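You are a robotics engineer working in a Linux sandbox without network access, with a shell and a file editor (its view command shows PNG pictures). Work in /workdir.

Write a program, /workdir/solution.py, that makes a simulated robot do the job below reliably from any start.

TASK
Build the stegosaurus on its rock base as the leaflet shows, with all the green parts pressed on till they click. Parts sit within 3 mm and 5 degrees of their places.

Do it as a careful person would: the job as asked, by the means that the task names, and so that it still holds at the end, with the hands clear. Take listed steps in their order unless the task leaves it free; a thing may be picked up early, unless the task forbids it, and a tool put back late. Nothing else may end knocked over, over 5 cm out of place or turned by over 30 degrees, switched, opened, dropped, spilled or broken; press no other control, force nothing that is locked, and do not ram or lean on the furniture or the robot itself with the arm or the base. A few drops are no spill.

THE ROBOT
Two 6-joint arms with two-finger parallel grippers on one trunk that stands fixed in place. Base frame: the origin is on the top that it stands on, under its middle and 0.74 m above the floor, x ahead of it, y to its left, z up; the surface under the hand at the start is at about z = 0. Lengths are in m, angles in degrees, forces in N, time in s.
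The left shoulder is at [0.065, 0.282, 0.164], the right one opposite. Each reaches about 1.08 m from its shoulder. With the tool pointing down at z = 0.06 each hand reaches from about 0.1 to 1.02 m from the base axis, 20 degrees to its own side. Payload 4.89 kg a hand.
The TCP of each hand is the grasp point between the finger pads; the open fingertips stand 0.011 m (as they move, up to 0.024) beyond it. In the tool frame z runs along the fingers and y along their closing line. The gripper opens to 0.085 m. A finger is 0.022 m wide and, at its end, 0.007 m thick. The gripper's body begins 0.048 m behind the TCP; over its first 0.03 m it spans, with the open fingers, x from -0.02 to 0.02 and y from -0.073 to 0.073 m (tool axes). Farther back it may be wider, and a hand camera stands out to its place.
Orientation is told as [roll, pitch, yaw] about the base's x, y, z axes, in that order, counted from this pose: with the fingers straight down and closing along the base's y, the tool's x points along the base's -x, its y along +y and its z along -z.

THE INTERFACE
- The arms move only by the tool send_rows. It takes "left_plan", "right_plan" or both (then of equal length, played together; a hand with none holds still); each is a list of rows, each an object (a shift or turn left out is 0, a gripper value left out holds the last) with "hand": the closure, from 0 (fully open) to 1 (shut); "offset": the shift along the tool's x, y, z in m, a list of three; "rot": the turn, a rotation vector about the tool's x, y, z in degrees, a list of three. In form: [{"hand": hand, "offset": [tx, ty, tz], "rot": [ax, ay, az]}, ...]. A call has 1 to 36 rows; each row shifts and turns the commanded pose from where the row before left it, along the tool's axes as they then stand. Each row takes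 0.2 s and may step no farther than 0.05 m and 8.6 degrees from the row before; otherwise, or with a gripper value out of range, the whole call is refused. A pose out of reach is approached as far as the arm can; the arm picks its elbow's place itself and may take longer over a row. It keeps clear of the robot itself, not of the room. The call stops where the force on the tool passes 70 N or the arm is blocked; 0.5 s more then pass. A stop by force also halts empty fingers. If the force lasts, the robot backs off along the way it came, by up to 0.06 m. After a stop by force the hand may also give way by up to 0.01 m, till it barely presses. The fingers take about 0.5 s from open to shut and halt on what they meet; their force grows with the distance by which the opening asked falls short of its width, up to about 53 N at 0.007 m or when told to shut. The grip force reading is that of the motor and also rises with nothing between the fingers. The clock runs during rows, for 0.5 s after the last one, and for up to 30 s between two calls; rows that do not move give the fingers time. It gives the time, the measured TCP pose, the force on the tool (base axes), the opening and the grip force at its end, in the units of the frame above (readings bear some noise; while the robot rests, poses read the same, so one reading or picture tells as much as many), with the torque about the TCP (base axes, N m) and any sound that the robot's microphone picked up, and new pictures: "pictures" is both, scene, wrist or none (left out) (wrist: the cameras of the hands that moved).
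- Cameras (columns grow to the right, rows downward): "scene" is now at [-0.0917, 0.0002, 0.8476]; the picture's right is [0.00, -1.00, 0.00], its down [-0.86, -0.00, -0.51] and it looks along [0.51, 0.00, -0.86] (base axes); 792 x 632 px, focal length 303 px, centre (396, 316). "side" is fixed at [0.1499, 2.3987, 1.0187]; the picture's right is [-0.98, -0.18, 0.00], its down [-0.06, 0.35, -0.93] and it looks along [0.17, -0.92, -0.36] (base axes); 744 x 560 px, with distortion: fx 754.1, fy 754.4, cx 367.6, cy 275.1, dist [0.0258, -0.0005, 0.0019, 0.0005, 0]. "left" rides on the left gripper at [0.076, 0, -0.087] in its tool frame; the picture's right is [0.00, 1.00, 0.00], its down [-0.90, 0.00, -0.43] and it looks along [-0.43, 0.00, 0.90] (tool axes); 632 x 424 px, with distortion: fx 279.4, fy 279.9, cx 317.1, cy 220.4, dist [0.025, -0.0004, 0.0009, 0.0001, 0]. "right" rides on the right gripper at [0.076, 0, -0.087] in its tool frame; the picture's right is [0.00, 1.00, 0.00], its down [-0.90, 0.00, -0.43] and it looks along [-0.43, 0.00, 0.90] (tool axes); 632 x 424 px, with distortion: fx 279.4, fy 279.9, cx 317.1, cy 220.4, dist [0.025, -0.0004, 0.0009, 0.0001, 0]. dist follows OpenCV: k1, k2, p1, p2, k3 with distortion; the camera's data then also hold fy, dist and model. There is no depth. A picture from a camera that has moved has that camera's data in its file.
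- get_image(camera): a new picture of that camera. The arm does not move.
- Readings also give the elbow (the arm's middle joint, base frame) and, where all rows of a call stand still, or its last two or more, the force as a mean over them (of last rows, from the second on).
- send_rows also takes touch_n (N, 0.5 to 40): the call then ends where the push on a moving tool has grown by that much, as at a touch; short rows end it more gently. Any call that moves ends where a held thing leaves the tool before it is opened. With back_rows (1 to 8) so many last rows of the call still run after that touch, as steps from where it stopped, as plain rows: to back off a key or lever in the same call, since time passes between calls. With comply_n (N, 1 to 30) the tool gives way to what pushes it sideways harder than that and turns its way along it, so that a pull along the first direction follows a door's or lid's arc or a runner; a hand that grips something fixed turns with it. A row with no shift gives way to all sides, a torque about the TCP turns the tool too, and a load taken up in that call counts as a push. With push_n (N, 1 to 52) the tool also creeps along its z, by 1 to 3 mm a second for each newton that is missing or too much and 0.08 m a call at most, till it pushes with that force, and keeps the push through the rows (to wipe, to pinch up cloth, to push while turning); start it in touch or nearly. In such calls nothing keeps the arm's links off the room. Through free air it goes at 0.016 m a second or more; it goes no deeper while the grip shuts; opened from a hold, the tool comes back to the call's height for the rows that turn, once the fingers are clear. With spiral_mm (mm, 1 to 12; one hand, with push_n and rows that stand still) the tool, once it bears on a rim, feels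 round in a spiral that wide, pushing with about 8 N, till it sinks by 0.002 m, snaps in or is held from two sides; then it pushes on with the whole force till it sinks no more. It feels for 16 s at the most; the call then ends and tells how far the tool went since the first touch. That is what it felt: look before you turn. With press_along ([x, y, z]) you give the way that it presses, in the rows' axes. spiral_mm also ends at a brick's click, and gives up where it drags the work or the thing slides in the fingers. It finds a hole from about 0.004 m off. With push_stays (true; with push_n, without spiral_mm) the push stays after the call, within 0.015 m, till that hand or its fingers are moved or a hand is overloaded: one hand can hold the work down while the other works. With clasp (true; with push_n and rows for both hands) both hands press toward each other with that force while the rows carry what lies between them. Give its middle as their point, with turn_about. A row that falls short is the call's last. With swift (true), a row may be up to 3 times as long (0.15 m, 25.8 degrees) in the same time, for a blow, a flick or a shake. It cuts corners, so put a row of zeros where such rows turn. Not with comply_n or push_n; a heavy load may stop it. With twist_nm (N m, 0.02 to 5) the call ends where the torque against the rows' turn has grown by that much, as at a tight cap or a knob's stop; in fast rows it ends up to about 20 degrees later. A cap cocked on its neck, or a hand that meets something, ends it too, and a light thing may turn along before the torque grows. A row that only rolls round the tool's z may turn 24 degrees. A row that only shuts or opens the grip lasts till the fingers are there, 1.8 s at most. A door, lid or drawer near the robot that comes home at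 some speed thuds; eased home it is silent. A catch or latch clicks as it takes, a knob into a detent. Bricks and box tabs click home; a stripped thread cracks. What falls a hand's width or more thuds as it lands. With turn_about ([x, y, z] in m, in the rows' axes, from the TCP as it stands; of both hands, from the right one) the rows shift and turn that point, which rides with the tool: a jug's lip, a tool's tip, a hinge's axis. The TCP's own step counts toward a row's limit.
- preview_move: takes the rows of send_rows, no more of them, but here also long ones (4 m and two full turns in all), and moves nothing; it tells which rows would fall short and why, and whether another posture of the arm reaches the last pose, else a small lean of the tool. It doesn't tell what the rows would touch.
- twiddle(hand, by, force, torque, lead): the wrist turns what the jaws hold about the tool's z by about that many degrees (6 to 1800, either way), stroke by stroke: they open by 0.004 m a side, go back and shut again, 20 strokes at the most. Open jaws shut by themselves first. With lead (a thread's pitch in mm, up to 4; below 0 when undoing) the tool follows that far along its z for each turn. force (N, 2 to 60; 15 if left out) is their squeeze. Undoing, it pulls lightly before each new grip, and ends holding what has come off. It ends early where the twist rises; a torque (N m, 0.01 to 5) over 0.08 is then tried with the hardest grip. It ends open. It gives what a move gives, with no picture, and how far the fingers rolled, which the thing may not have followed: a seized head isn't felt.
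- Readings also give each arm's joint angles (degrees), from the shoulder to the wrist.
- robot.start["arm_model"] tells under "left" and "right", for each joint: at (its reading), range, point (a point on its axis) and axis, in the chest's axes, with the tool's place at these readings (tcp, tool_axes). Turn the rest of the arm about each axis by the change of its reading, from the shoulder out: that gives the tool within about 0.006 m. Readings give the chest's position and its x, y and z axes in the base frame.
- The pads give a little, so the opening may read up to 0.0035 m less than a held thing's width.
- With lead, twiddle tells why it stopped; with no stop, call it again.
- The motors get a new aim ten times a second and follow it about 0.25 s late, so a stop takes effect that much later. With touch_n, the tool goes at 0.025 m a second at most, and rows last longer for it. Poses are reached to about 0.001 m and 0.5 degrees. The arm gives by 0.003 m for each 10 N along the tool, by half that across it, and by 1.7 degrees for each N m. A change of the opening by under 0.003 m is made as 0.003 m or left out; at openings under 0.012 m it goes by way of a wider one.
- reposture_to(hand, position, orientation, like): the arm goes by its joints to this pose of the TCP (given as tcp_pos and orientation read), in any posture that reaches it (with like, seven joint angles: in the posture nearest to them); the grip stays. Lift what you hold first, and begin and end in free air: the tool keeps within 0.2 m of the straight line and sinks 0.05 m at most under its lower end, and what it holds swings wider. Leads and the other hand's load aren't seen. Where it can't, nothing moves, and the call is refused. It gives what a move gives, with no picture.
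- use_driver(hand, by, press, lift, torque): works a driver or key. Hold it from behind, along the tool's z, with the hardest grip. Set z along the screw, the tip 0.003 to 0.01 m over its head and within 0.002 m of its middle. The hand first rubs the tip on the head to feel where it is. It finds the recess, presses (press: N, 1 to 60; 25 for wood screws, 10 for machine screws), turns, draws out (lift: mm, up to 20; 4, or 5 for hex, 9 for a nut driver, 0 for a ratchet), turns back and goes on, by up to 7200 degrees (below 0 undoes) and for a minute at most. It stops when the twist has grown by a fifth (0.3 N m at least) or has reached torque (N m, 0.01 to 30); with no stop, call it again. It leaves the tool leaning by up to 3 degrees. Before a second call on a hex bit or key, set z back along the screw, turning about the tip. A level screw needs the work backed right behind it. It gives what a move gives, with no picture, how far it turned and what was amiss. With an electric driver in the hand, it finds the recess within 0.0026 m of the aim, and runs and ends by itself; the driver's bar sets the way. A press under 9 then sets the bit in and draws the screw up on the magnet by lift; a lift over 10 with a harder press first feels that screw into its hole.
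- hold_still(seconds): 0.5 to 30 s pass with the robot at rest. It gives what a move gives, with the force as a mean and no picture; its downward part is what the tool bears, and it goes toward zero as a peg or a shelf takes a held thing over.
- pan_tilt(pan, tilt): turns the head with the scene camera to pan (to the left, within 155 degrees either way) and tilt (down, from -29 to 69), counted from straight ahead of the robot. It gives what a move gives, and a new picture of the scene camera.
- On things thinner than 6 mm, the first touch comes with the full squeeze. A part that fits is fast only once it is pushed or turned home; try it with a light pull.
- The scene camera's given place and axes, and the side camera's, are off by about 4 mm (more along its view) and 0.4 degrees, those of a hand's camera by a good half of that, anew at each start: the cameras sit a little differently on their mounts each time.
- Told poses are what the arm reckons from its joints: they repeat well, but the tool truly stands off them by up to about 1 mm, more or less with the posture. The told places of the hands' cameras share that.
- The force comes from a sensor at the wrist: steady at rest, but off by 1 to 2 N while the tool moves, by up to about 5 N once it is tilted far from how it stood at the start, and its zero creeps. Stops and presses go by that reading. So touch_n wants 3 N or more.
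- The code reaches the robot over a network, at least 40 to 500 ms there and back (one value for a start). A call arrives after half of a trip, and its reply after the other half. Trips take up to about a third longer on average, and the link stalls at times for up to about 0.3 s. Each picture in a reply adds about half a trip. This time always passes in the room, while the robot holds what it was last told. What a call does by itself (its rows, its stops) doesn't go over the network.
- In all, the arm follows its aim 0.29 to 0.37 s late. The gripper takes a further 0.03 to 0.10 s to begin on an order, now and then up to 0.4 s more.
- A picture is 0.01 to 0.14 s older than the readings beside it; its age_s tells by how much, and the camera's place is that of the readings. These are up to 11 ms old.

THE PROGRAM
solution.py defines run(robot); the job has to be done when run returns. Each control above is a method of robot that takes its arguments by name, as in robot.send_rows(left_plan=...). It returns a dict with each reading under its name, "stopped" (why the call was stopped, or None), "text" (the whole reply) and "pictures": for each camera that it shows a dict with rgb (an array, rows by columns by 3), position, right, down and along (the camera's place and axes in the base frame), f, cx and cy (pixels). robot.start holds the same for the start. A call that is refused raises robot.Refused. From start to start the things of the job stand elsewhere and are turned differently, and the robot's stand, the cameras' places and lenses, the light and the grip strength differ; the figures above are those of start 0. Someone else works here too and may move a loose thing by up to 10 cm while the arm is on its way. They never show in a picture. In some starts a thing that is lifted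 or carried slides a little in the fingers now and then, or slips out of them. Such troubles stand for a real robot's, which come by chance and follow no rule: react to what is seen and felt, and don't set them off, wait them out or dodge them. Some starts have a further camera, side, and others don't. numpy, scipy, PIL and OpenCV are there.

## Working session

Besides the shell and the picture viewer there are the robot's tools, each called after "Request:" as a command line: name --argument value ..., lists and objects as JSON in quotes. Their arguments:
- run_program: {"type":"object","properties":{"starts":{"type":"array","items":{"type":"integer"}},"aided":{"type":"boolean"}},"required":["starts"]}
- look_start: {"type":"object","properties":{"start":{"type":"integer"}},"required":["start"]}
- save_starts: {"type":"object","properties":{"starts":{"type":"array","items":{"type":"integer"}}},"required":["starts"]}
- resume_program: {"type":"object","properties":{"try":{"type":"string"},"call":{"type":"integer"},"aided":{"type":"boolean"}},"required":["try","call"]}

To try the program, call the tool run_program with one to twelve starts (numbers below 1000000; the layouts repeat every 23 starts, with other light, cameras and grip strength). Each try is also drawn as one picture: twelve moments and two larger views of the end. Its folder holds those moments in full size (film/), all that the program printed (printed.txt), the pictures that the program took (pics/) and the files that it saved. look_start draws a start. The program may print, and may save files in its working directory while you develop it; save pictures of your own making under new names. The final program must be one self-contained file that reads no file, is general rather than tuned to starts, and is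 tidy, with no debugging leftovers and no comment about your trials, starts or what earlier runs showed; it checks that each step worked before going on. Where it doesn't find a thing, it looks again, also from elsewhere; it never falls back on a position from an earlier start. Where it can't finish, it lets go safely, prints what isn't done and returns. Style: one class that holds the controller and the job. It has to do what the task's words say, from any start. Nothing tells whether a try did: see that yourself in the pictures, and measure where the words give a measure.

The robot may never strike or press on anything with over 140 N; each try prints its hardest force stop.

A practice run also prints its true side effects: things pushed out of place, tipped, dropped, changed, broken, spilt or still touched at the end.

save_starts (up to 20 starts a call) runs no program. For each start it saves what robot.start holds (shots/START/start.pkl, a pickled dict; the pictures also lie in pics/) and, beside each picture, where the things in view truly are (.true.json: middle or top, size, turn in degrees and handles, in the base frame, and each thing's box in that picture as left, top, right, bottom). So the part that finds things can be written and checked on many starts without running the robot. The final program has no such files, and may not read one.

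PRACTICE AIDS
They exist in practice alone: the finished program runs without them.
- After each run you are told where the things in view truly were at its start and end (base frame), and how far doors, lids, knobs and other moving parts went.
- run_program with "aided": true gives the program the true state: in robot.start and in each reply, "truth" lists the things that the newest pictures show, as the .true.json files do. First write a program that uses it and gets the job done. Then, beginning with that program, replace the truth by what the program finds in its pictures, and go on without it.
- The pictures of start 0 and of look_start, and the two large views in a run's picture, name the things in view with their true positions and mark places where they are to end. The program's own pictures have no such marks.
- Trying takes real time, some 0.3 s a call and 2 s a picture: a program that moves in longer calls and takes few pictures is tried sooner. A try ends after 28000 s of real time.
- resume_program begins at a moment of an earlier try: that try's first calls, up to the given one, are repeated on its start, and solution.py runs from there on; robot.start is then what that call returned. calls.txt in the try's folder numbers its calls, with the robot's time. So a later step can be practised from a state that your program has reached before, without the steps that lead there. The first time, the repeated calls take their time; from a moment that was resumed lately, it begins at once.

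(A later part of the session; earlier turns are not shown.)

```bash
cd /workdir && sed -n 1,520p dev/core.py
```

```text
"""Builds the stegosaurus kit on its rock base. Lengths are in mm and angles in degrees."""
from itertools import chain, islice, product
from types import SimpleNamespace as Record

import cv2
import numpy as np
from numpy.linalg import inv, norm
from scipy.spatial import ConvexHull
from scipy.spatial.transform import Rotation


# ---------------------------------------------------------------- frames

def frame(x=0.0, y=0.0, z=0.0, roll=0.0, pitch=0.0, yaw=0.0):
    pose = np.eye(4)
    pose[:3, :3] = Rotation.from_euler("xyz", [roll, pitch, yaw], degrees=True).as_matrix()
    pose[:3, 3] = x, y, z
    return pose


def unframe(pose):
    return np.r_[pose[:3, 3], Rotation.from_matrix(pose[:3, :3]).as_euler("xyz", degrees=True)]


def apply(pose, points):
    return np.asarray(points, float) @ pose[:3, :3].T + pose[:3, 3]


def unit(vectors):
    return vectors / (norm(vectors, axis=-1, keepdims=True) + 1e-12)


def wrap(angle, period=360):
    return (angle + period / 2) % period - period / 2


def upright(pose):
    x, y, z, _, _, yaw = unframe(pose)
    return frame(x, y, z, yaw=yaw)


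DOWN = np.diag([-1.0, 1.0, -1.0, 1.0])  # the tool's axes at orientation zero


# ---------------------------------------------------------------- the kit

def mirrored(*points):
    """The points (x, half width, z) on both sides of the middle plane."""
    return np.array([(x, side * y, z) for x, y, z in points for side in (1, -1)], float)


def block(x, y, length, width, low, high):
    return mirrored(*[(end * length / 2, width / 2, z) for end in (1, -1) for z in (low, high)]) + (x, y, 0)


def slot(x, y, length, width, z, slope=0.0):
    return np.array([(x + a * length / 2, y + b * width / 2, z + a * slope * length / 2)
                     for a, b in ((1, 1), (1, -1), (-1, -1), (-1, 1))])


def level(outline, z):
    return np.c_[outline, np.full(len(outline), z)]


def faces(solids):
    """The bounding planes of convex solids, padded to one array."""
    sets = [np.unique(ConvexHull(solid).equations.round(6), axis=0) for solid in solids]
    most = max(map(len, sets))
    return np.array([np.vstack([planes] + [planes[:1]] * (most - len(planes))) for planes in sets])


def outside(planes, points):
    """How far the nearest of the points lies outside convex solids."""
    return (np.tensordot(points, planes[..., :3], (1, 2)) + planes[..., 3]).max(2).min()


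def shape(solids, slots=(), **facts):
    """A thing made of convex solids, with sample points along its edges and round its slots."""
    corners = np.vstack(solids)
    edges = [(a, b, True) for rim in slots for a, b in zip(rim, np.roll(rim, 1, axis=0))]
    for solid in solids:
        hull = ConvexHull(solid)
        for face, (triangle, neighbours) in enumerate(zip(hull.simplices, hull.neighbors)):
            for k, other in enumerate(neighbours):
                if other > face and hull.equations[face, :3] @ hull.equations[other, :3] < 0.9995:
                    edges.append((solid[triangle[k - 1]], solid[triangle[k - 2]], False))
    samples = {}
    for a, b, is_rim in edges:
        length = norm(b - a)
        count = int(max(1, (length - 1.6) / (0.9 + length / 60)))
        margin = min(0.8 / length, 0.4)
        for t in margin + (1 - 2 * margin) * (np.arange(count) + 0.5) / count:
            point = a + t * (b - a)
            samples[tuple(point.round(2))] = (*point, *unit(b - a), is_rim)
    samples = np.array(list(samples.values()))
    middle = (corners.min(0) + corners.max(0)) / 2
    return Record(solids=solids, corners=corners, planes=faces(solids), points=samples[:, :3],
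                  along=samples[:, 3:6], rim=samples[:, 6] > 0, middle=middle,
                  radius=norm(corners - middle, axis=1).max(), **facts)


def leg(*sections):
    rings = [mirrored(*[(end * x, y, z) for end in (1, -1) for x, y in ((a, b / 2), (0.55 * a, b))])
             for a, b, z in sections]
    circle = np.array([(np.cos(a), np.sin(a)) for a in np.radians(np.arange(0, 360, 30))])
    pin = np.vstack([level(3.1 * circle, 35.9), level(3.1 * circle, 42), level(2.1 * circle, 43)])
    return shape([np.vstack(pair) for pair in zip(rings, rings[1:])] + [pin], colour="green", period=180,
                 grip=Record(x=0, tip=21, turn=90, width=2 * sections[3][0]))


def plate(colour, tab, half, waist, height):
    blade = mirrored(*[(end * x, y, z) for end in (1, -1)
                       for x, y, z in ((tab, 2.5, 10.4), (half, 2.5, waist), (1.5, 1.5, height))])
    return shape([blade, block(0, 0, 2 * tab, 5, 0, 10.41)], colour=colour, period=180,
                 grip=Record(x=0, tip=14, turn=180, width=5))


def spike():
    prong = np.array([(side * x, y, z) for side in (1, -1) for x, y, z in (
        (2.5, -2, 10), (2.5, 4, 10), (2.5, 4.7, 20.7), (2.5, 10.7, 20.7), (1, 15, 36.4), (1, 17, 36.4))])
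    return shape([block(0, 0, 5, 8, 0, 10.01), prong, prong * (1, -1, 1)], colour=None, period=180,
                 grip=Record(x=0, tip=13, turn=90, width=5))


BOARD = frame(roll=-30.5)  # the leaflet leans back on its stand
ROCK = np.array([(-97.8, 27.9), (-46.6, 54), (65.1, 52.2), (104.2, 23.3),
                 (100.5, -32.5), (55.8, -57.7), (-79.1, -55.9), (-102.5, -18.7)])
KIT = {
    "base": shape(
        [np.vstack([level(ROCK, 14), level(1.08 * ROCK, 6), level(1.08 * ROCK, 0)])]
        + [block(x, side * y, length, 6, 13, 20) for x, y, length in ((-45, 13.5, 8), (45, 19, 14))
           for side in (1, -1)],
        [slot(0, -46, 44.5, 5.5, 14)], outline=level(ROCK, 14), period=360),
    "rack": shape([block(0, 0, 270, 100, 0, 10.2)], outline=slot(0, 0, 270, 100, 10.2), period=180),
    "leaflet": shape([apply(BOARD, block(0, 1.5, 420, 3, 0, 297))],
                     outline=apply(BOARD, [(-210, 0, 0), (210, 0, 0), (210, 0, 297), (-210, 0, 297)]), period=360),
    "thin leg": leg((11, 8.5, 0), (11, 8.5, 10), (9, 7.5, 16), (11, 8.5, 29), (9, 8.5, 36)),
    "thick leg": leg((13, 10, 0), (13, 10, 10), (11, 9, 16), (17, 10, 29), (15, 10, 36)),
    "belly": shape(
        [mirrored((-86, 15, 24), (-50, 22, 24), (0, 27, 24), (50, 24, 24), (86, 16, 24), (-86, 14, 15),
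                  (86, 16, 15), (-52, 25.5, 11), (55, 29, 12), (-66, 12, 0), (-53, 22, 0), (54, 27.7, 0),
                  (68, 15, 0))]
        + [block(x, 0, length, 12, 23, 30) for x, length in ((-71, 8), (0, 30), (71, 14))],
        colour="cream", period=360, grip=Record(x=0, tip=8, turn=0, width=56)),
    "back": shape(
        [mirrored(*[(end * x, y, z) for end in (1, -1) for x, y, z in (
            (55, 20, 0), (55, 18, 12), (55, 7, 27), (20, 26, 0), (22, 24, 17), (18, 7, 37))])],
        [slot(-38, 0, 13.5, 5.5, 31.6, 0.27), slot(0, 0, 16.5, 5.5, 37), slot(38, 0, 13.5, 5.5, 31.6, -0.27)],
        colour="green", period=180, grip=Record(x=0, tip=3, turn=0, width=51)),
    "neck": shape(
        [mirrored((14.5, 19, 0), (14.5, 18, 12), (14.5, 7, 27), (-62, 11, 0), (-62, 11, 10), (-62, 6, 17)),
         block(-72.4, 0, 22.8, 18, 0, 4.7), block(-73, 0, 6, 9, 4, 11)],
        [slot(-40, 0, 8.5, 5.5, 19.9, 0.13), slot(-12, 0, 10.5, 5.5, 23.5, 0.13)],
        colour="green", period=360, grip=Record(x=-9, tip=3, turn=0, width=35)),
    "tail": shape(
        [mirrored((-14.5, 19, 0), (-14.5, 18, 12), (-14.5, 7, 27), (112.2, 9.8, 0), (112.2, 9.9, 7),
                  (112.2, 6.8, 15.5), (142, 3, 0), (142, 3, 4), (142, 2, 7))],
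        [slot(x, 0, length, width, 25.7 - 0.091 * x, -0.091)
         for x, length, width in ((16, 10.5, 5.5), (46, 8.5, 5.5), (76, 5.5, 8.5), (104, 5.5, 8.5))],
        colour="green", period=360, grip=Record(x=9, tip=3, turn=180, width=35)),
    "head": shape(
        [mirrored((-34, 5, 0), (-37, 4, 5), (-32, 4, 11), (-12, 12, 0), (-11, 12.2, 12), (-12, 6, 20),
                  (9.5, 11, 0), (9.5, 11, 12), (6, 6, 20))],
        colour="green", period=360, grip=Record(x=-5, tip=3, turn=0, width=24)),
    "red plate": plate("red", 8, 18, 26.4, 48.4),
    "orange plate": plate("orange", 6.5, 15, 23.4, 41.4),
    "yellow plate": plate("yellow", 5, 12, 20.4, 34.4),
    "pink plate": plate("pink", 4, 9.5, 18.3, 29.3),
    "spike": spike(),
    "plaque": shape([block(0, 0, 44, 5, 0, 8.31), block(0, 0, 52, 5, 8.3, 24.2)], colour=None, period=180,
                    grip=Record(x=0, tip=11, turn=0, width=5)),
}
RACK_SLOTS = [frame(x, y, 4.4) for x in (-100, -50, 0, 50, 100) for y in (30, -30)]

# Hue (the angle of log red/green and log blue/green), its tolerance, and the least strength.
COLOURS = {"green": (-138, 25, 0.2), "cream": (-75, 15, 0.13), "red": (2, 10, 0.3),
           "orange": (-36, 18, 0.3), "yellow": (-78, 15, 0.35), "pink": (24, 12, 0.18)}


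# ---------------------------------------------------------------- the hand

STROKE = 85.0


def reach(opening):
    """How far the fingertips stand beyond the TCP."""
    return np.interp(opening, [0, 8, 17, 34, 42, 51, 68, 85], [24, 24.3, 24.1, 23.3, 22, 20.7, 16.8, 10.8])


CAMERA = block(70, 0, 60, 60, -120, -68)


def gripper(opening):
    """Convex solids that enclose the gripper, in the tool's frame."""
    tip, pad = reach(opening), opening / 2
    finger = [block(0, pad + 3.7, 23.6, 8.5, tip - 39, tip + 0.8),
              np.vstack([block(0, pad + 7, 16, 4, tip - 9, tip - 8), block(0, pad + 18, 20, 28, tip - 50, tip - 46)]),
              np.vstack([block(0, pad + 12, 30, 28, tip - 56, tip - 38), block(0, 22, 42, 40, -90, -70),
                         block(0, pad + 28, 30, 16, tip - 62, tip - 48)])]
    return finger + [solid * (1, -1, 1) for solid in finger] + [block(0, 0, 80, 80, -140, -62)]


def arm_spheres(start, hand, goal):
    """Spheres (x, y, z, radius) that cover an arm with its tool at a pose."""
    model, chest = start["arm_model"][hand], 1000 * np.array(start["chest position"])
    joints = [(1000 * np.array(point) + chest, np.array(axis))
              for point, axis in zip(model["point"], model["axis"]) if any(axis)]
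    rest = frame(*1000 * np.array(model["tcp"]) + chest)
    rest[:3, :3] = np.transpose(model["tool_axes"])
    angles = np.zeros(len(joints))
    for _ in range(40):
        link, points, axes = np.eye(4), [], []
        for (point, axis), angle in zip(joints, angles):
            points.append(apply(link, point))
            axes.append(link[:3, :3] @ axis)
            turn = np.eye(4)
            turn[:3, :3] = Rotation.from_rotvec(axis * angle).as_matrix()
            link = link @ frame(*point) @ turn @ frame(*-point)
        tool, points, axes = link @ rest, np.array(points), np.array(axes)
        error = np.r_[(goal - tool)[:3, 3], 300 * Rotation.from_matrix((goal @ inv(tool))[:3, :3]).as_rotvec()]
        if norm(error) < 1:
            break
        jacobian = np.c_[np.cross(axes, tool[:3, 3] - points), 300 * axes]
        change = np.linalg.solve(jacobian @ jacobian.T + 100 * np.eye(len(joints)), jacobian @ error)
        angles += change * min(1, 0.4 / abs(change).max())
    elbow = points[2] + axes[1] * ((points[1] - points[2]) @ axes[1])
    links = [(points[0], points[1], 62), (points[1], elbow, 50), (points[2], points[3], 45),
             (points[3], points[4], 45), (points[4], points[5], 45), (points[5], apply(tool, (0, 0, -60)), 45),
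             (apply(tool, (0, 0, -95)), apply(tool, (70, 0, -95)), 38)]
    return np.vstack([np.linspace([*a, radius], [*b, radius], 15) for a, b, radius in links])


def head_grip(lean):
    """The tool's pose, relative to the head, for holding the model by it."""
    return frame(-5, 0, 7, pitch=-lean) @ frame(z=16) @ DOWN


def leaflet_gap(pose, spheres):
    local = apply(inv(pose @ BOARD), spheres[:, :3])
    return (norm(local - local.clip([-210, 0, 0], [210, 3, 297]), axis=1) - spheres[:, 3]).min()


# ---------------------------------------------------------------- pictures

def camera_pose(picture):
    left, _, right = np.linalg.svd(np.c_[picture["right"], picture["down"], picture["along"]])
    pose = np.eye(4)
    pose[:3, :3], pose[:3, 3] = left @ right, 1000 * np.asarray(picture["position"])
    return pose


def project(view, points):
    """Pixels of points in the camera's frame."""
    x, y = points[..., 0] / points[..., 2], points[..., 1] / points[..., 2]
    k1, k2, p1, p2 = view.dist[:4]
    r = np.minimum(x * x + y * y, 4)
    gain = 1 + k1 * r + k2 * r * r
    bent = np.stack([x * gain + 2 * p1 * x * y + p2 * (r + 2 * x * x),
                     y * gain + 2 * p2 * x * y + p1 * (r + 2 * y * y)], -1)
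    return bent * view.focal + view.centre


def pixels(view, points):
    return project(view, apply(inv(view.camera), points))


def point_at(view, pixel, z):
    """The point at height z that a pixel shows."""
    ray = np.r_[(pixel - view.centre) / view.focal, 1]
    for _ in range(4):
        ray[:2] += (pixel - project(view, ray)) / view.focal
    ray, eye = view.camera[:3, :3] @ ray, view.camera[:3, 3]
    return eye + ray * (z - eye[2]) / ray[2]


def sample(image, where):
    return cv2.remap(image, where.astype(np.float32), None, cv2.INTER_CUBIC)


def cast(planes, eye, rays):
    """The distance along each ray to the nearest solid, and the normal of the face that it meets."""
    slant = np.tensordot(rays, planes[..., :3], (1, 2))
    t = -(planes[..., :3] @ eye + planes[..., 3]) / np.where(abs(slant) < 1e-12, 1e-12, slant)
    entries = np.where(slant < 0, t, -np.inf)
    enter, leave = entries.max(2), np.where(slant >= 0, t, np.inf).min(2)
    enter = np.where((enter < leave) & (enter > 0), enter, np.inf)
    each, solid = np.arange(len(rays)), enter.argmin(1)
    return enter[each, solid], planes[solid, entries[each, solid].argmax(1), :3]


def visible_edges(view, kind, pose, blockers):
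    """Which of a thing's edge samples show as clean edges in a view, and which of those are outlines."""
    model = KIT[kind]
    local = apply(inv(view.camera) @ pose, model.points)
    at = project(view, local)
    size = np.array(view.image.shape[1::-1])
    index = np.flatnonzero((local[:, 2] > 20) & (at > 8).all(1) & (at < size - 8).all(1))
    eye = apply(inv(pose), view.camera[:3, 3])
    rays, distance = unit(model.points[index] - eye), norm(model.points[index] - eye, axis=1)
    across = np.cross(rays, model.along[index])
    good, across = norm(across, axis=1) > 0.3, unit(across)
    (depth_a, normal_a), (depth_b, normal_b) = (cast(model.planes, eye, rays + s * 2e-4 * across) for s in (1, -1))
    near, far = np.minimum(depth_a, depth_b), np.maximum(depth_a, depth_b)
    outline = np.isinf(far)
    good &= abs(near - distance) < np.where(outline, 1.5, 0.5)
    good &= (far > near + 1) | ((normal_a * normal_b).sum(1) < 0.95) | model.rim[index]
    for side, depth, normal in ((1, depth_a, normal_a), (-1, depth_b, normal_b)):
        depth_beside, normal_beside = cast(model.planes, eye, rays + side * 0.007 * across)
        good &= (np.isinf(depth) == np.isinf(depth_beside)) & (outline | ((normal * normal_beside).sum(1) > 0.8))
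    for planes, place in blockers:
        into = inv(place) @ pose
        for side in (1, -1):
            beside = (rays[good] + side * 0.008 * across[good]) @ into[:3, :3].T
            good[good] = cast(planes, apply(into, eye), beside)[0] > distance[good] - 1
    return index[good], (outline | model.rim[index])[good]


def find_edges(view, at, along, radius):
    """The colour edge across each expected one: its place, its normal and a weight."""
    normal = along @ [[0, 1], [-1, 0]]
    steps = np.arange(-radius - 1, radius + 1.01, 0.25)
    line = at[:, None] + normal[:, None] * steps[:, None]
    profile = sum(sample(view.image, line + k * along[:, None]) for k in (-1, 0, 1)) / 3
    slope, steps = norm(profile[:, 4:] - profile[:, :-4], axis=2), steps[2:-2]
    peak = (slope[:, 1:-1] >= slope[:, :-2]) & (slope[:, 1:-1] > slope[:, 2:])
    merit = peak * np.sqrt(slope[:, 1:-1]) * np.exp(-(steps[1:-1] / radius) ** 2)
    best, each = merit.argmax(1) + 1, np.arange(len(at))
    before, top, after = (slope[each, best + k] for k in (-1, 0, 1))
    offset = steps[best] + np.clip(0.125 * (before - after) / np.minimum(before - 2 * top + after, -1e-6), -0.2, 0.2)
    return at + normal * offset[:, None], normal, np.clip((top - 2.5) / 12, 0, 1) * (merit.max(1) > 0)


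def colour_mask(view, colour):
    hue, tolerance, least = COLOURS[colour]
    red, green, blue = np.moveaxis(np.log(view.image / view.grey + 0.1), 2, 0)
    seen = np.degrees(np.arctan2(blue - green, red - green))
    return ((abs(wrap(seen - hue)) < tolerance) & (np.hypot(red - green, blue - green) > least)).astype(np.uint8)


def silhouette(view, solids, pose, corner=(0, 0), size=None):
    mask = np.zeros(size or view.image.shape[:2], np.uint8)
    for solid in solids:
        outline = cv2.convexHull(((pixels(view, apply(pose, solid)) - corner) * 16).astype(np.int32))
        cv2.fillConvexPoly(mask, outline, 255, cv2.LINE_8, 4)
    return mask > 0


def match_blob(view, blob, corner, kind):
    """The pose of a standing part whose silhouette covers a blob best, and their overlap."""
    model = KIT[kind]
    centre = np.argwhere(blob).mean(0)[::-1] + corner
    aim = point_at(view, centre, model.middle[2])

    def attempt(yaw):
        pose = frame(*aim, yaw=yaw) @ frame(*-model.middle)
        drawn = silhouette(view, model.solids, pose, corner, blob.shape)
        if drawn.any():
            seen = point_at(view, np.argwhere(drawn).mean(0)[::-1] + corner, model.middle[2])
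            pose[:2, 3] += (aim - seen)[:2]
            drawn = silhouette(view, model.solids, pose, corner, blob.shape)
        return (drawn & blob).sum() / (drawn | blob).sum(), yaw, pose, drawn.sum()

    if not 0.5 < attempt(0)[3] / blob.sum() < 2.2:
        return None, 0.0
    coarse = max((attempt(yaw) for yaw in range(0, model.period, 12)), key=lambda result: result[0])
    best = max((attempt(coarse[1] + turn) for turn in range(-8, 9, 2)), key=lambda result: result[0])
    return best[2], best[0]


def standing_parts(view):
    """(kind, pose, overlap) of the green parts and the belly that a view shows standing on the table."""
    found = []
    for colour in ("green", "cream"):
        mask = cv2.morphologyEx(colour_mask(view, colour), cv2.MORPH_OPEN, np.ones((3, 3), np.uint8))
        for contour in cv2.findContours(mask, cv2.RETR_EXTERNAL, cv2.CHAIN_APPROX_NONE)[0]:
            x, y, width, height = cv2.boundingRect(contour)
            if cv2.contourArea(contour) < 40 or min(x, y) < 2 or x + width > mask.shape[1] - 2:
                continue
            margin = max(width, height) // 2
            corner = np.array([x - margin, y - margin])
            blob = np.zeros((height + 2 * margin, width + 2 * margin), np.uint8)
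            blob = cv2.drawContours(blob, [contour - corner], 0, 1, -1) > 0
            matches = [(kind, *match_blob(view, blob, corner, kind))
                       for kind in KIT if getattr(KIT[kind], "colour", None) == colour]
            best = max(matches, key=lambda match: match[2])
            if best[2] > 0.68:
                found.append(best)
    return found


def find_outline(views, kind, xs, ys, yaws):
    """The pose on a grid at which a large thing's outline lies best on the pictures' edges."""
    outline = KIT[kind].outline
    spans = [(a, b, int(norm(b - a) / 30) + 3) for a, b in zip(outline, np.roll(outline, 1, axis=0))]
    points = np.array([a + (b - a) * (k + 0.5) / count for a, b, count in spans for k in range(count)])
    along = np.array([unit(b - a) for a, b, count in spans for _ in range(count)])
    grid = np.stack(np.meshgrid(xs, ys, [0]), -1).reshape(-1, 1, 3)
    scores = np.zeros((len(yaws), len(grid)))
    for view in views:
        image = np.log(cv2.GaussianBlur(view.image, (0, 0), 1.0) + 15)
        field = (((cv2.Sobel(image, -1, 1, 0) + 1j * cv2.Sobel(image, -1, 0, 1)) / 8) ** 2).mean(2)
        field = field / (abs(field) + 0.012 ** 2)
        field = np.dstack([field.real, field.imag]).astype(np.float32)
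        for score, yaw in zip(scores, yaws):
            turn = frame(yaw=yaw)
            spots = grid + apply(turn, points)
            at = pixels(view, spots)
            heading = -(unit(pixels(view, spots + apply(turn, along)) - at) @ [1, 1j]) ** 2
            seen = sample(field, at)
            score += (seen[..., 0] * heading.real + seen[..., 1] * heading.imag).mean(1)
    turn, spot = np.unravel_index(scores.argmax(), scores.shape)
    return frame(*grid[spot, 0], yaw=yaws[turn])


def from_table(kind):
    """Whether a kind of part is laid out on the table, not in the rack."""
    return KIT[kind].colour in ("green", "cream")


def middle(thing):
    return apply(thing.pose, KIT[thing.kind].middle)


# ---------------------------------------------------------------- the job

def step(name, kind, hand, parent, x, y, z, depth, aid=None):
    return Record(name=name, kind=kind, hand=hand, parent=parent, seat=frame(x, y, z), depth=depth, aid=aid)


# The leaflet's steps: what goes where on what, how deep it sinks in, and how the other hand keeps the
# model from tipping meanwhile (by pressing on its back with so many newtons, or by holding its head).
STEPS = [
    step("plaque", "plaque", "left", "base", 0, -46, 6, 8),
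    step("first front leg", "thin leg", "right", "base", -45, -13.5, 14, 6),
    step("second front leg", "thin leg", "right", "base", -45, 13.5, 14, 6),
    step("first hind leg", "thick leg", "right", "base", 45, -19, 14, 6),
    step("second hind leg", "thick leg", "right", "base", 45, 19, 14, 6),
    step("belly", "belly", "right", "base", 0, 0, 50, 7),
    step("back", "back", "right", "belly", 0, 0, 24, 6),
    step("neck", "neck", "right", "belly", -71, 0, 24, 6, 25),
    step("tail", "tail", "left", "belly", 71, 0, 24, 6, 25),
    step("head", "head", "right", "neck", -73, 0, 5, 6, 50),
    step("front orange plate", "orange plate", "left", "back", -38, 0, 23, 10, "head"),
    step("red plate", "red plate", "left", "back", 0, 0, 27, 10, "head"),
    step("hind orange plate", "orange plate", "left", "back", 38, 0, 23, 10, "head"),
    step("pink neck plate", "pink plate", "left", "neck", -40, 0, 10, 10, "head"),
    step("yellow neck plate", "yellow plate", "left", "neck", -12, 0, 14, 10, "head"),
    step("yellow tail plate", "yellow plate", "left", "tail", 16, 0, 14, 10, "head"),
    step("pink tail plate", "pink plate", "left", "tail", 46, 0, 11.5, 10, "head"),
    step("inner spike", "spike", "left", "tail", 76, 0, 9, 10, "head"),
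    step("outer spike", "spike", "left", "tail", 104, 0, 6.5, 10, "head"),
]
SIDE = {"left": 1, "right": -1}
OTHER = {"left": "right", "right": "left"}
HIGH = 320.0  # the height of the TCP for looking over the table and for waiting
# How far ahead, how far to its own side and how far turned a hand looks over the table.
LOOKOUTS = ((460, 240, 0), (440, 240, 50), (570, 300, 0), (420, 380, 0), (560, 120, 0), (600, 440, 0))
AREAS = {"base": ((360, 660), (-230, 150)), "rack": ((380, 680), (80, 480))}
SEEN = 0.5  # the share of a thing's edges that must be found where its pose puts them

# How far a pose may be off, along and about a thing's axes, before it is fitted to pictures.
ON_TABLE = (5, 5, 0.5, 0.2, 0.2, 8)
ON_MODEL = (1.5, 1.5, 0.8, 0.3, 0.3, 1.5)
IN_HAND = (1.5, 1.5, 0.5, 1.5, 1.5, 2)
SLID = (2, 1, 4, 2, 8, 8)
ROUGH = (6, 6, 4, 0.4, 0.4, 8)
MOUNT = (3, 3, 3, 0.4, 0.4, 0.4)


class Builder:
    """The controller of both arms, and the job. A step that goes wrong raises RuntimeError."""

    def __init__(self, robot):
        self.robot = robot
        self.start = self.reply = robot.start
        self.mount = {hand: inv(self.tool(hand)) @ camera_pose(robot.start["pictures"][hand]) for hand in SIDE}
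        self.mount_error = {hand: np.eye(4) for hand in SIDE}
        self.tint = {}
        self.loose = []
        self.built = {}
        self.rack = None
        self.leaflet = Record(kind="leaflet", pose=None, home=None)
        self.held = {hand: None for hand in SIDE}
        self.aid = {hand: None for hand in SIDE}
        self.clicked = False

    def things(self):
        return [*self.loose, *self.built.values(), *([self.rack] if self.rack else [])]

    def forget(self, part):
        self.loose = [thing for thing in self.loose if thing is not part]

    # ------------------------------------------------------------ moving

    def tool(self, hand):
        return frame(*1000 * np.array(self.reply[hand + "_tcp_pos"]), *self.reply[hand + "_orientation"]) @ DOWN

    def opening(self, hand):
        return 1000 * self.reply[hand + "_opening"]

    def send(self, hand, rows, **options):
        """Plays rows; returns whether they were ended by the touch or the fit that they felt for."""
        for first in range(0, len(rows), 36):
            chunk = {k: v for k, v in options.items() if k != "pictures" or first + 36 >= len(rows)}
            self.reply = self.robot.send_rows(**{hand + "_plan": rows[first:first + 36]}, **chunk)
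            self.clicked |= "snap" in self.reply["text"]
            if "out of reach" in self.reply["text"]:
                raise RuntimeError(f"the {hand} hand fell short")
            if self.reply["stopped"]:
                if "touch_n" in options or "spiral_mm" in options:
                    return True
                raise RuntimeError(self.reply["stopped"])
        return False

    def rows(self, hand, goals, stride=45.0, swing=8.4):
        """Rows along straight lines through the goals, turning the way that the wrist allows."""
        here, rows = unframe(self.tool(hand) @ DOWN), []
        free_yaw = here[5] - SIDE[hand] * self.reply[hand + "_joint angles"][-1]
        for goal in goals:
            there = unframe(goal @ DOWN)
```

```bash
cd /workdir && sed -n 520,880p dev/core.py
```

```text
            there = unframe(goal @ DOWN)
            there[5] = free_yaw + wrap(there[5] - free_yaw)
            way = there - here
            if abs(way).max() < 0.01:
                continue
            count = int(max(norm(way[:3]) / stride, abs(way[3:]).sum() / swing)) + 1
            poses = [frame(*here + way * k / count) @ DOWN for k in range(count + 1)]
            for before, after in zip(poses, poses[1:]):
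                change = inv(before) @ after
                rows.append({"offset": (change[:3, 3] / 1000).tolist(),
                             "rot": Rotation.from_matrix(change[:3, :3]).as_rotvec(degrees=True).tolist()})
            here = there
        return rows

    def reaches(self, hand, *goals):
        reply = self.robot.preview_move(**{hand + "_plan": self.rows(hand, goals, 150, 35) or [{}]})
        return "short" not in reply["text"]

    def move(self, hand, *goals, opening=None, stride=45.0, still=0, **options):
        if len(goals) > 1 and not self.reaches(hand, *goals):
            raise RuntimeError(f"a place is out of the {hand} hand's reach")
        rows = self.rows(hand, goals, stride) + [{} for _ in range(still)] or [{}]
        if opening is not None:
            rows[0]["hand"] = float(np.clip(1 - opening / STROKE, 0, 1))
        return self.send(hand, rows, **options)

    def grip(self, hand, opening):
        self.move(hand, opening=opening, still=2)

    def rise(self, hand, height, **options):
        self.move(hand, frame(z=height) @ self.tool(hand), stride=12, **options)

    def push(self, hand, force, seconds, **options):
        """Presses straight down, however the tool leans."""
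        down = (-self.tool(hand)[2, :3]).tolist()
        return self.send(hand, [{} for _ in range(round(5 * seconds))], push_n=force, press_along=down, **options)

    def flying_height(self, hand, *poses):
        """The least height of the TCP at which the hand and its load clear what stands along a path."""
        load = self.held[hand]
        hanging = np.array([(0, 0, 25.0)]) if load is None else apply(load.pose, KIT[load.kind].corners)
        below = max(-(hanging @ pose[2, :3]).min() for pose in poses)
        path = np.vstack([np.linspace(a[:2, 3], b[:2, 3], 12) for a, b in zip(poses, poses[1:])])
        top = 56.0
        for thing in self.things():
            points = apply(thing.pose, KIT[thing.kind].points[::4])
            near = norm(points[:, None, :2] - path, axis=2).min(1) < max(60, norm(hanging[:, :2], axis=1).max() + 25)
            top = points[near, 2].max(initial=top)
        return top + below + 12

    def route(self, hand, goal):
        """The way to a pose: up, round the leaflet, over all else that stands, and down."""
        here = self.tool(hand)
        front = apply(self.leaflet.pose, KIT["leaflet"].corners)[:, 0].max() + 70
        path = [here, goal]
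        if norm((goal - here)[:2, 3]) > 90:
            path[1:1] = [frame(max(0, front - pose[0, 3])) @ pose for pose in path]
        height = self.flying_height(hand, *path)
        heights = np.maximum(height, [here[2, 3]] * (len(path) // 2) + [goal[2, 3]] * (len(path) // 2))
        return [frame(z=z - pose[2, 3]) @ pose for z, pose in zip(heights, path)] + [goal]

    def clearance(self, tool, opening, *ignored):
        """The gap between the hand at a pose and the things around it."""
        planes = faces(gripper(opening) + [CAMERA])
        return min(outside(planes, apply(inv(tool) @ thing.pose, KIT[thing.kind].points))
                   for thing in self.things() + [self.leaflet] if all(thing is not other for other in ignored))

    def room(self, hand, pose):
        """The gap between an arm and the leaflet with the tool at a pose."""
        return leaflet_gap(self.leaflet.pose, arm_spheres(self.start, hand, pose))

    def park(self, hand):
        spots = [frame(x, SIDE[hand] * y, HIGH) @ DOWN for x, y in ((500, 330), (440, 300), (470, 240))]
        goal = max(spots, key=lambda spot: min(self.room(hand, spot), 20))
        if norm((goal - self.tool(hand))[:3, 3]) > 10:
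            self.move(hand, *self.route(hand, goal))

    # ------------------------------------------------------------ seeing

    def view_of(self, name):
        picture = self.reply["pictures"][name]
        image = cv2.GaussianBlur(picture["rgb"].astype(np.float32), (0, 0), 0.6)
        if name not in self.tint:
            self.tint[name] = np.median(((image + 4) / (image[..., 1:2] + 4)).reshape(-1, 3), axis=0)
        view = Record(hand=name, image=image, grey=self.tint[name] * np.median(image[:260, :, 1] + 4),
                      camera=camera_pose(picture), focal=np.array([picture["f"], picture.get("fy", picture["f"])]),
                      centre=np.array([picture["cx"], picture["cy"]]) - 0.5,
                      dist=picture.get("dist", np.zeros(5)))
        if name in SIDE:
            view.tool = self.tool(name)
            view.told = view.tool @ self.mount[name]
            view.camera = view.told @ self.mount_error[name]
            view.gripper = faces(gripper(self.opening(name)))
        return view

    def look(self, hand, *goals, opening=None):
        self.move(hand, *goals, opening=opening, still=2, pictures="wrist")
        return self.view_of(hand)

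    def surveys(self, hand, first=0):
        """Views over the table, one from each lookout that the leaflet leaves free."""
        for index, (x, y, yaw) in enumerate(LOOKOUTS[first:], first):
            goal = frame(x, SIDE[hand] * y, HIGH, pitch=15, yaw=SIDE[hand] * yaw) @ DOWN
            if index == 0 or self.room(hand, goal) > 12:
                yield self.look(hand, *self.route(hand, goal), opening=None if self.held[hand] else STROKE)

    def blockers(self, view, thing, pose):
        """What may hide a thing from a view."""
        found = [(view.gripper, view.tool)]
        load = self.held[view.hand]
        if load is not None and load is not thing:
            found.append((KIT[load.kind].planes, view.tool @ load.pose))
        eye, target = view.camera[:3, 3], apply(pose, KIT[thing.kind].middle)
        sight = eye + (target - eye) * np.linspace(0, 1, 12)[:, None]
        for other in self.things():
            model = KIT[other.kind]
            if other is not thing and norm(sight - middle(other), axis=1).min() < model.radius + KIT[thing.kind].radius:
                found.append((model.planes, other.pose))
        return found

    def fit(self, thing, views, spread, radii=(5, 3, 2), calibrate=False):
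        """Moves a thing's pose onto the edges in the views; returns the share of its edges that were found."""
        model, hand = KIT[thing.kind], views[0].hand
        carriers = [view.tool if thing is self.held[hand] else np.eye(4) for view in views]
        trust = 1 / np.r_[spread, MOUNT if calibrate else np.full(6, 1e-4)] ** 2
        prior = thing.pose, np.eye(4) if calibrate else self.mount_error[hand]
        for radius in radii:
            matches = []
            for view, carrier in zip(views, carriers):
                view.camera = view.told @ self.mount_error[hand]
                pose = carrier @ thing.pose
                index, outline = visible_edges(view, thing.kind, pose, self.blockers(view, thing, pose))
                if len(index):
                    points = model.points[index]
                    at = pixels(view, apply(pose, points))
                    along = unit(pixels(view, apply(pose, points + 0.1 * model.along[index])) - at)
                    worth = np.where(outline, 1.0, 0.3)
                    matches.append((view, carrier, points, worth, *find_edges(view, at, along, radius)))
            if not matches:
                return 0.0
            for _ in range(3):
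                matrix = np.diag(trust)
                pull = trust * np.r_[unframe(inv(prior[0]) @ thing.pose),
                                     unframe(inv(prior[1]) @ self.mount_error[hand])]
                found = expected = 0.0
                for view, carrier, points, worth, edges, normals, weights in matches:
                    to_camera = inv(view.told @ self.mount_error[hand]) @ carrier @ thing.pose
                    local = apply(to_camera, points)
                    miss = ((project(view, local) - edges) * normals).sum(1)
                    slope = view.focal * normals / local[:, 2:]
                    slope = np.c_[slope, -(slope * local[:, :2]).sum(1) / local[:, 2]]
                    own = slope @ to_camera[:3, :3]
                    jacobian = np.c_[own, np.radians(np.cross(points, own)),
                                     -slope, -np.radians(np.cross(local, slope))]
                    weight = worth * weights / (1 + (miss / (0.2 * radius)) ** 2) / 0.6 ** 2
                    matrix = matrix + jacobian.T @ (jacobian * weight[:, None])
                    pull = pull + jacobian.T @ (weight * miss)
                    found += (worth * np.exp(-(miss / 0.8) ** 2) * (weights > 0.15)).sum()
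                    expected += worth.sum()
                change = -np.linalg.solve(matrix, pull)
                thing.pose = thing.pose @ frame(*change[:6])
                if calibrate:
                    self.mount_error[hand] = self.mount_error[hand] @ frame(*change[6:])
        return found / max(expected, 10)

    def agreement(self, thing, view):
        """The share of a thing's edges that a view shows at about its pose."""
        pose = thing.pose
        share = self.fit(thing, [view], (0.3, 0.3, 0.3, 0.2, 0.2, 0.3), (2,))
        thing.pose = pose
        return share

    def fit_best(self, thing, views, spread, guesses, radii=(8, 4, 2), enough=1.0):
        """As fit, from each of some first guesses in turn until one is good enough."""
        results = []
        for thing.pose in guesses:
            results.append((self.fit(thing, views, spread, radii), thing.pose))
            if results[-1][0] > enough:
                break
        share, thing.pose = max(results, key=lambda result: result[0])
        return share

    def search(self, thing, views, spread):
        """As fit, for a thing that may stand some way off."""
        guesses = [thing.pose @ frame(x, y) for x, y in product((0, 5, -5), repeat=2)]
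        return self.fit_best(thing, views, spread, guesses, enough=0.66)

    def fit_either_way(self, thing, views, spread):
        """As fit, for a thing that looks much the same from both ends."""
        turned = thing.pose @ frame(2 * KIT[thing.kind].middle[0], yaw=180)
        return self.fit_best(thing, views, spread, (thing.pose, turned), (5, 3, 2))

    def fit_leg(self, leg, views):
        """As fit, for a leg whose kind and turn are not known yet."""
        x, y = leg.pose[:2, 3]
        results = []
        for leg.kind in ("thin leg", "thick leg"):
            for yaw in range(0, 180, 20):
                leg.pose = frame(x, y, yaw=yaw)
                results.append((self.fit(leg, views, (2, 2, 0.3, 0.2, 0.2, 8), (4, 2)), leg.kind, leg.pose))
        share, leg.kind, leg.pose = max(results, key=lambda result: result[0])
        return share

    def take_stock(self, view):
        """Notes the loose parts that a view shows standing on the table."""
        covered = np.any([silhouette(view, KIT[thing.kind].solids, thing.pose)
                          for thing in (self.leaflet, *self.built.values())], 0)
        for kind, pose, _ in standing_parts(view):
            part = Record(kind=kind, pose=pose)
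            column, row = pixels(view, middle(part)).astype(int).clip(0, np.array(covered.shape[::-1]) - 1)
            if covered[row, column]:
                continue
            known = [thing for thing in self.loose if norm(middle(thing) - middle(part)) < 22]
            part.range = norm(middle(part) - view.camera[:3, 3])
            if any(thing.range < part.range and norm(middle(thing) - middle(part)) < 6 for thing in known):
                continue
            for thing in known:
                self.forget(thing)
            part.share = self.fit_leg(part, [view]) if "leg" in kind else self.fit_either_way(part, [view], ON_TABLE)
            self.loose += [part] if part.share > 0.35 else known

    def locate(self, thing, views):
        """Finds the base or the rack afresh, in the first of the views that shows it."""
        xs, ys = (np.arange(*limits, 5) for limits in AREAS[thing.kind])
        for view in views:
            thing.pose = find_outline([view], thing.kind, xs, ys, range(0, KIT[thing.kind].period, 4))
            if thing.kind == "base":
                self.follow(thing)
            if self.fit_either_way(thing, [view], ROUGH) > SEEN or self.search(thing, [view], ROUGH) > SEEN:
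                thing.pose = frame(z=-thing.pose[2, 3]) @ upright(thing.pose)
                return
        raise RuntimeError(f"the {thing.kind} is not to be seen")

    def follow(self, part):
        """Moves all that is built along with one part whose pose has been measured."""
        x, y, _, _, _, yaw = unframe(upright(part.pose) @ inv(part.place))
        for other in self.built.values():
            if other is not part:
                other.pose = frame(x, y, yaw=yaw) @ other.place

    def measure_model(self, name, views):
        """Fits a part of the model to the views; returns whether it was found about where it was."""
        part = self.built[name]
        before = part.pose
        if self.search(part, views, ON_MODEL) < SEEN:
            part.pose = before
            return False
        self.follow(part)
        return True

    def find_model(self, hand):
        self.locate(self.built["base"], self.surveys(hand))
        self.follow(self.built["base"])

    # ------------------------------------------------------------ getting ready

    def find_leaflet(self):
        """Measures where the leaflet stands; returns each hand's view over the table."""
        self.move("left", pictures="scene")
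        scene = self.view_of("scene")
        self.leaflet.pose = find_outline(
            [scene], "leaflet", np.arange(180, 420, 5), np.arange(-240, 241, 8), range(66, 116, 2))
        views = {hand: next(self.surveys(hand)) for hand in SIDE}
        x, y, _, _, _, yaw = unframe(self.leaflet.pose)
        self.leaflet.pose = find_outline([scene, *views.values()], "leaflet", x + np.arange(-12, 13, 2),
                                         y + np.arange(-90, 91, 3), yaw + np.arange(-3, 3.1, 0.5))
        return views

    def prepare(self):
        views = self.find_leaflet()
        self.leaflet.home = self.leaflet.pose
        self.rack = Record(kind="rack", pose=np.eye(4))
        self.built["base"] = Record(kind="base", pose=np.eye(4), place=np.eye(4))
        self.locate(self.rack, chain([views["left"]], self.surveys("left", 1)))
        self.locate(self.built["base"], chain([views["right"]], self.surveys("right", 1)))
        for view in chain(views.values(), islice(self.surveys("right", 1), 1)):
            self.take_stock(view)
        self.make_room()
        for hand in ("right", "left"):
            self.park(OTHER[hand])
            self.calibrate(hand)

    def calibrate(self, hand):
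        """Finds how the hand's camera truly sits, from views all round the base."""
        base = self.built["base"]
        for _ in range(3):
            x, y = base.pose[:2, 3]
            views, places = [], []
            for z, pitch, yaw in ((110, 0, 100), (75, -12, 35), (75, 12, -30), (75, -12, -90), (75, 0, -145)):
                goal = frame(x, y, z, pitch=pitch, yaw=SIDE[hand] * yaw) @ DOWN
                views.append(self.look(hand, *([goal] if views else self.route(hand, goal))))
                if self.search(base, views[-1:], ROUGH) < 0.4:
                    break
                places.append(base.pose[:3, 3])
            else:
                matrix = np.vstack([np.c_[np.eye(3, 2), -view.told[:3, :3]] for view in views])
                x, y, *shift = np.linalg.lstsq(matrix, np.concatenate(places), rcond=None)[0]
                base.pose, self.mount_error[hand] = frame(x, y, yaw=unframe(base.pose)[5]), frame(*shift)
                self.fit(base, views, ON_TABLE, (4, 3, 2), calibrate=True)
                if all(self.agreement(base, view) > SEEN for view in views):
                    return
            self.mount_error[hand] = np.eye(4)
            self.find_model(hand)
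        raise RuntimeError(f"the {hand} camera could not be calibrated")

    def working_poses(self):
        """(hand, pose) for the places that the job takes the hands to."""
        base = self.built["base"].pose
        spots = [("left" if part.kind == "tail" else "right", *middle(part)[:2], 27) for part in self.loose]
        spots += [("left", *(self.rack.pose @ place)[:2, 3], 40) for place in RACK_SLOTS]
        for side in (1, -1):
            spots += [("right", *apply(base, (x, side * 40, z))) for x, z in ((45, 55), (-45, 55), (-144, 100))]
            spots += [("left", *apply(base, (x, side * 46, z))) for x, z in ((0, 45), (-111, 120), (175, 110))]
        holding = base @ frame(-144, 0, 79) @ head_grip(35) @ frame(z=-55)
        return [(hand, frame(x, y, z) @ DOWN) for hand, x, y, z in spots] + [("right", holding)]

    def better_place(self):
        """Where to slide the leaflet's stand if it is in the way of an arm, else None."""
        spheres = np.vstack([arm_spheres(self.start, hand, pose) for hand, pose in self.working_poses()])
        here = self.leaflet.pose
        gap = leaflet_gap(here, spheres)
        if gap > 14:
            return None
        points = apply(inv(here), np.vstack([apply(thing.pose, KIT[thing.kind].points) for thing in self.things()]))
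        options = []
        for along, back in product(range(-160, 161, 10), (0, 15, -15, 30, -30)):
            swept = faces([np.vstack([block(0, 90, 420, 180, -1, 60) + end for end in (0, (along, back, 0))])])
            room = min(leaflet_gap(here @ frame(along, back), spheres), 2 * outside(swept, points))
            options.append((min(room, 28) - 0.03 * np.hypot(along, back) - 0.05 * abs(back), room, along, back))
        _, room, along, back = max(options)
        return here @ frame(along, back) if room > gap + 8 else None

    def make_room(self):
        for _ in range(3):
            goal = self.better_place()
            if goal is None:
                return
            self.slide_leaflet(goal)

    def slide_leaflet(self, goal):
        """Takes the leaflet by its top edge and slides it, with its stand, to a pose."""
        hand = "left" if (self.leaflet.pose + goal)[1, 3] < 0 else "right"
        side = SIDE[hand]
        for each in SIDE:
            self.park(each)
        for along, lean in ((110, 30), (150, 30), (110, 45), (180, 20), (180, 40)):
            grip = BOARD @ frame(side * along, 1.5, 300, pitch=side * lean) @ frame(yaw=90 - 90 * side) @ DOWN
            first, last = self.leaflet.pose @ grip, goal @ grip
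            before, after = first @ frame(z=-70), last @ frame(z=-70)
            ahead = frame(420 - before[0, 3], z=30) @ before
            if self.reaches(hand, ahead, before, first, last, after):
                break
        else:
            raise RuntimeError("the leaflet is out of reach")
        self.move(hand, ahead, before, opening=60)
        if not self.move(hand, first, stride=10, touch_n=5):
            self.grip(hand, 0)
            self.move(hand, last, stride=6)
            self.leaflet.pose = goal
            self.grip(hand, 60)
        after = self.tool(hand) @ frame(z=-70)
```

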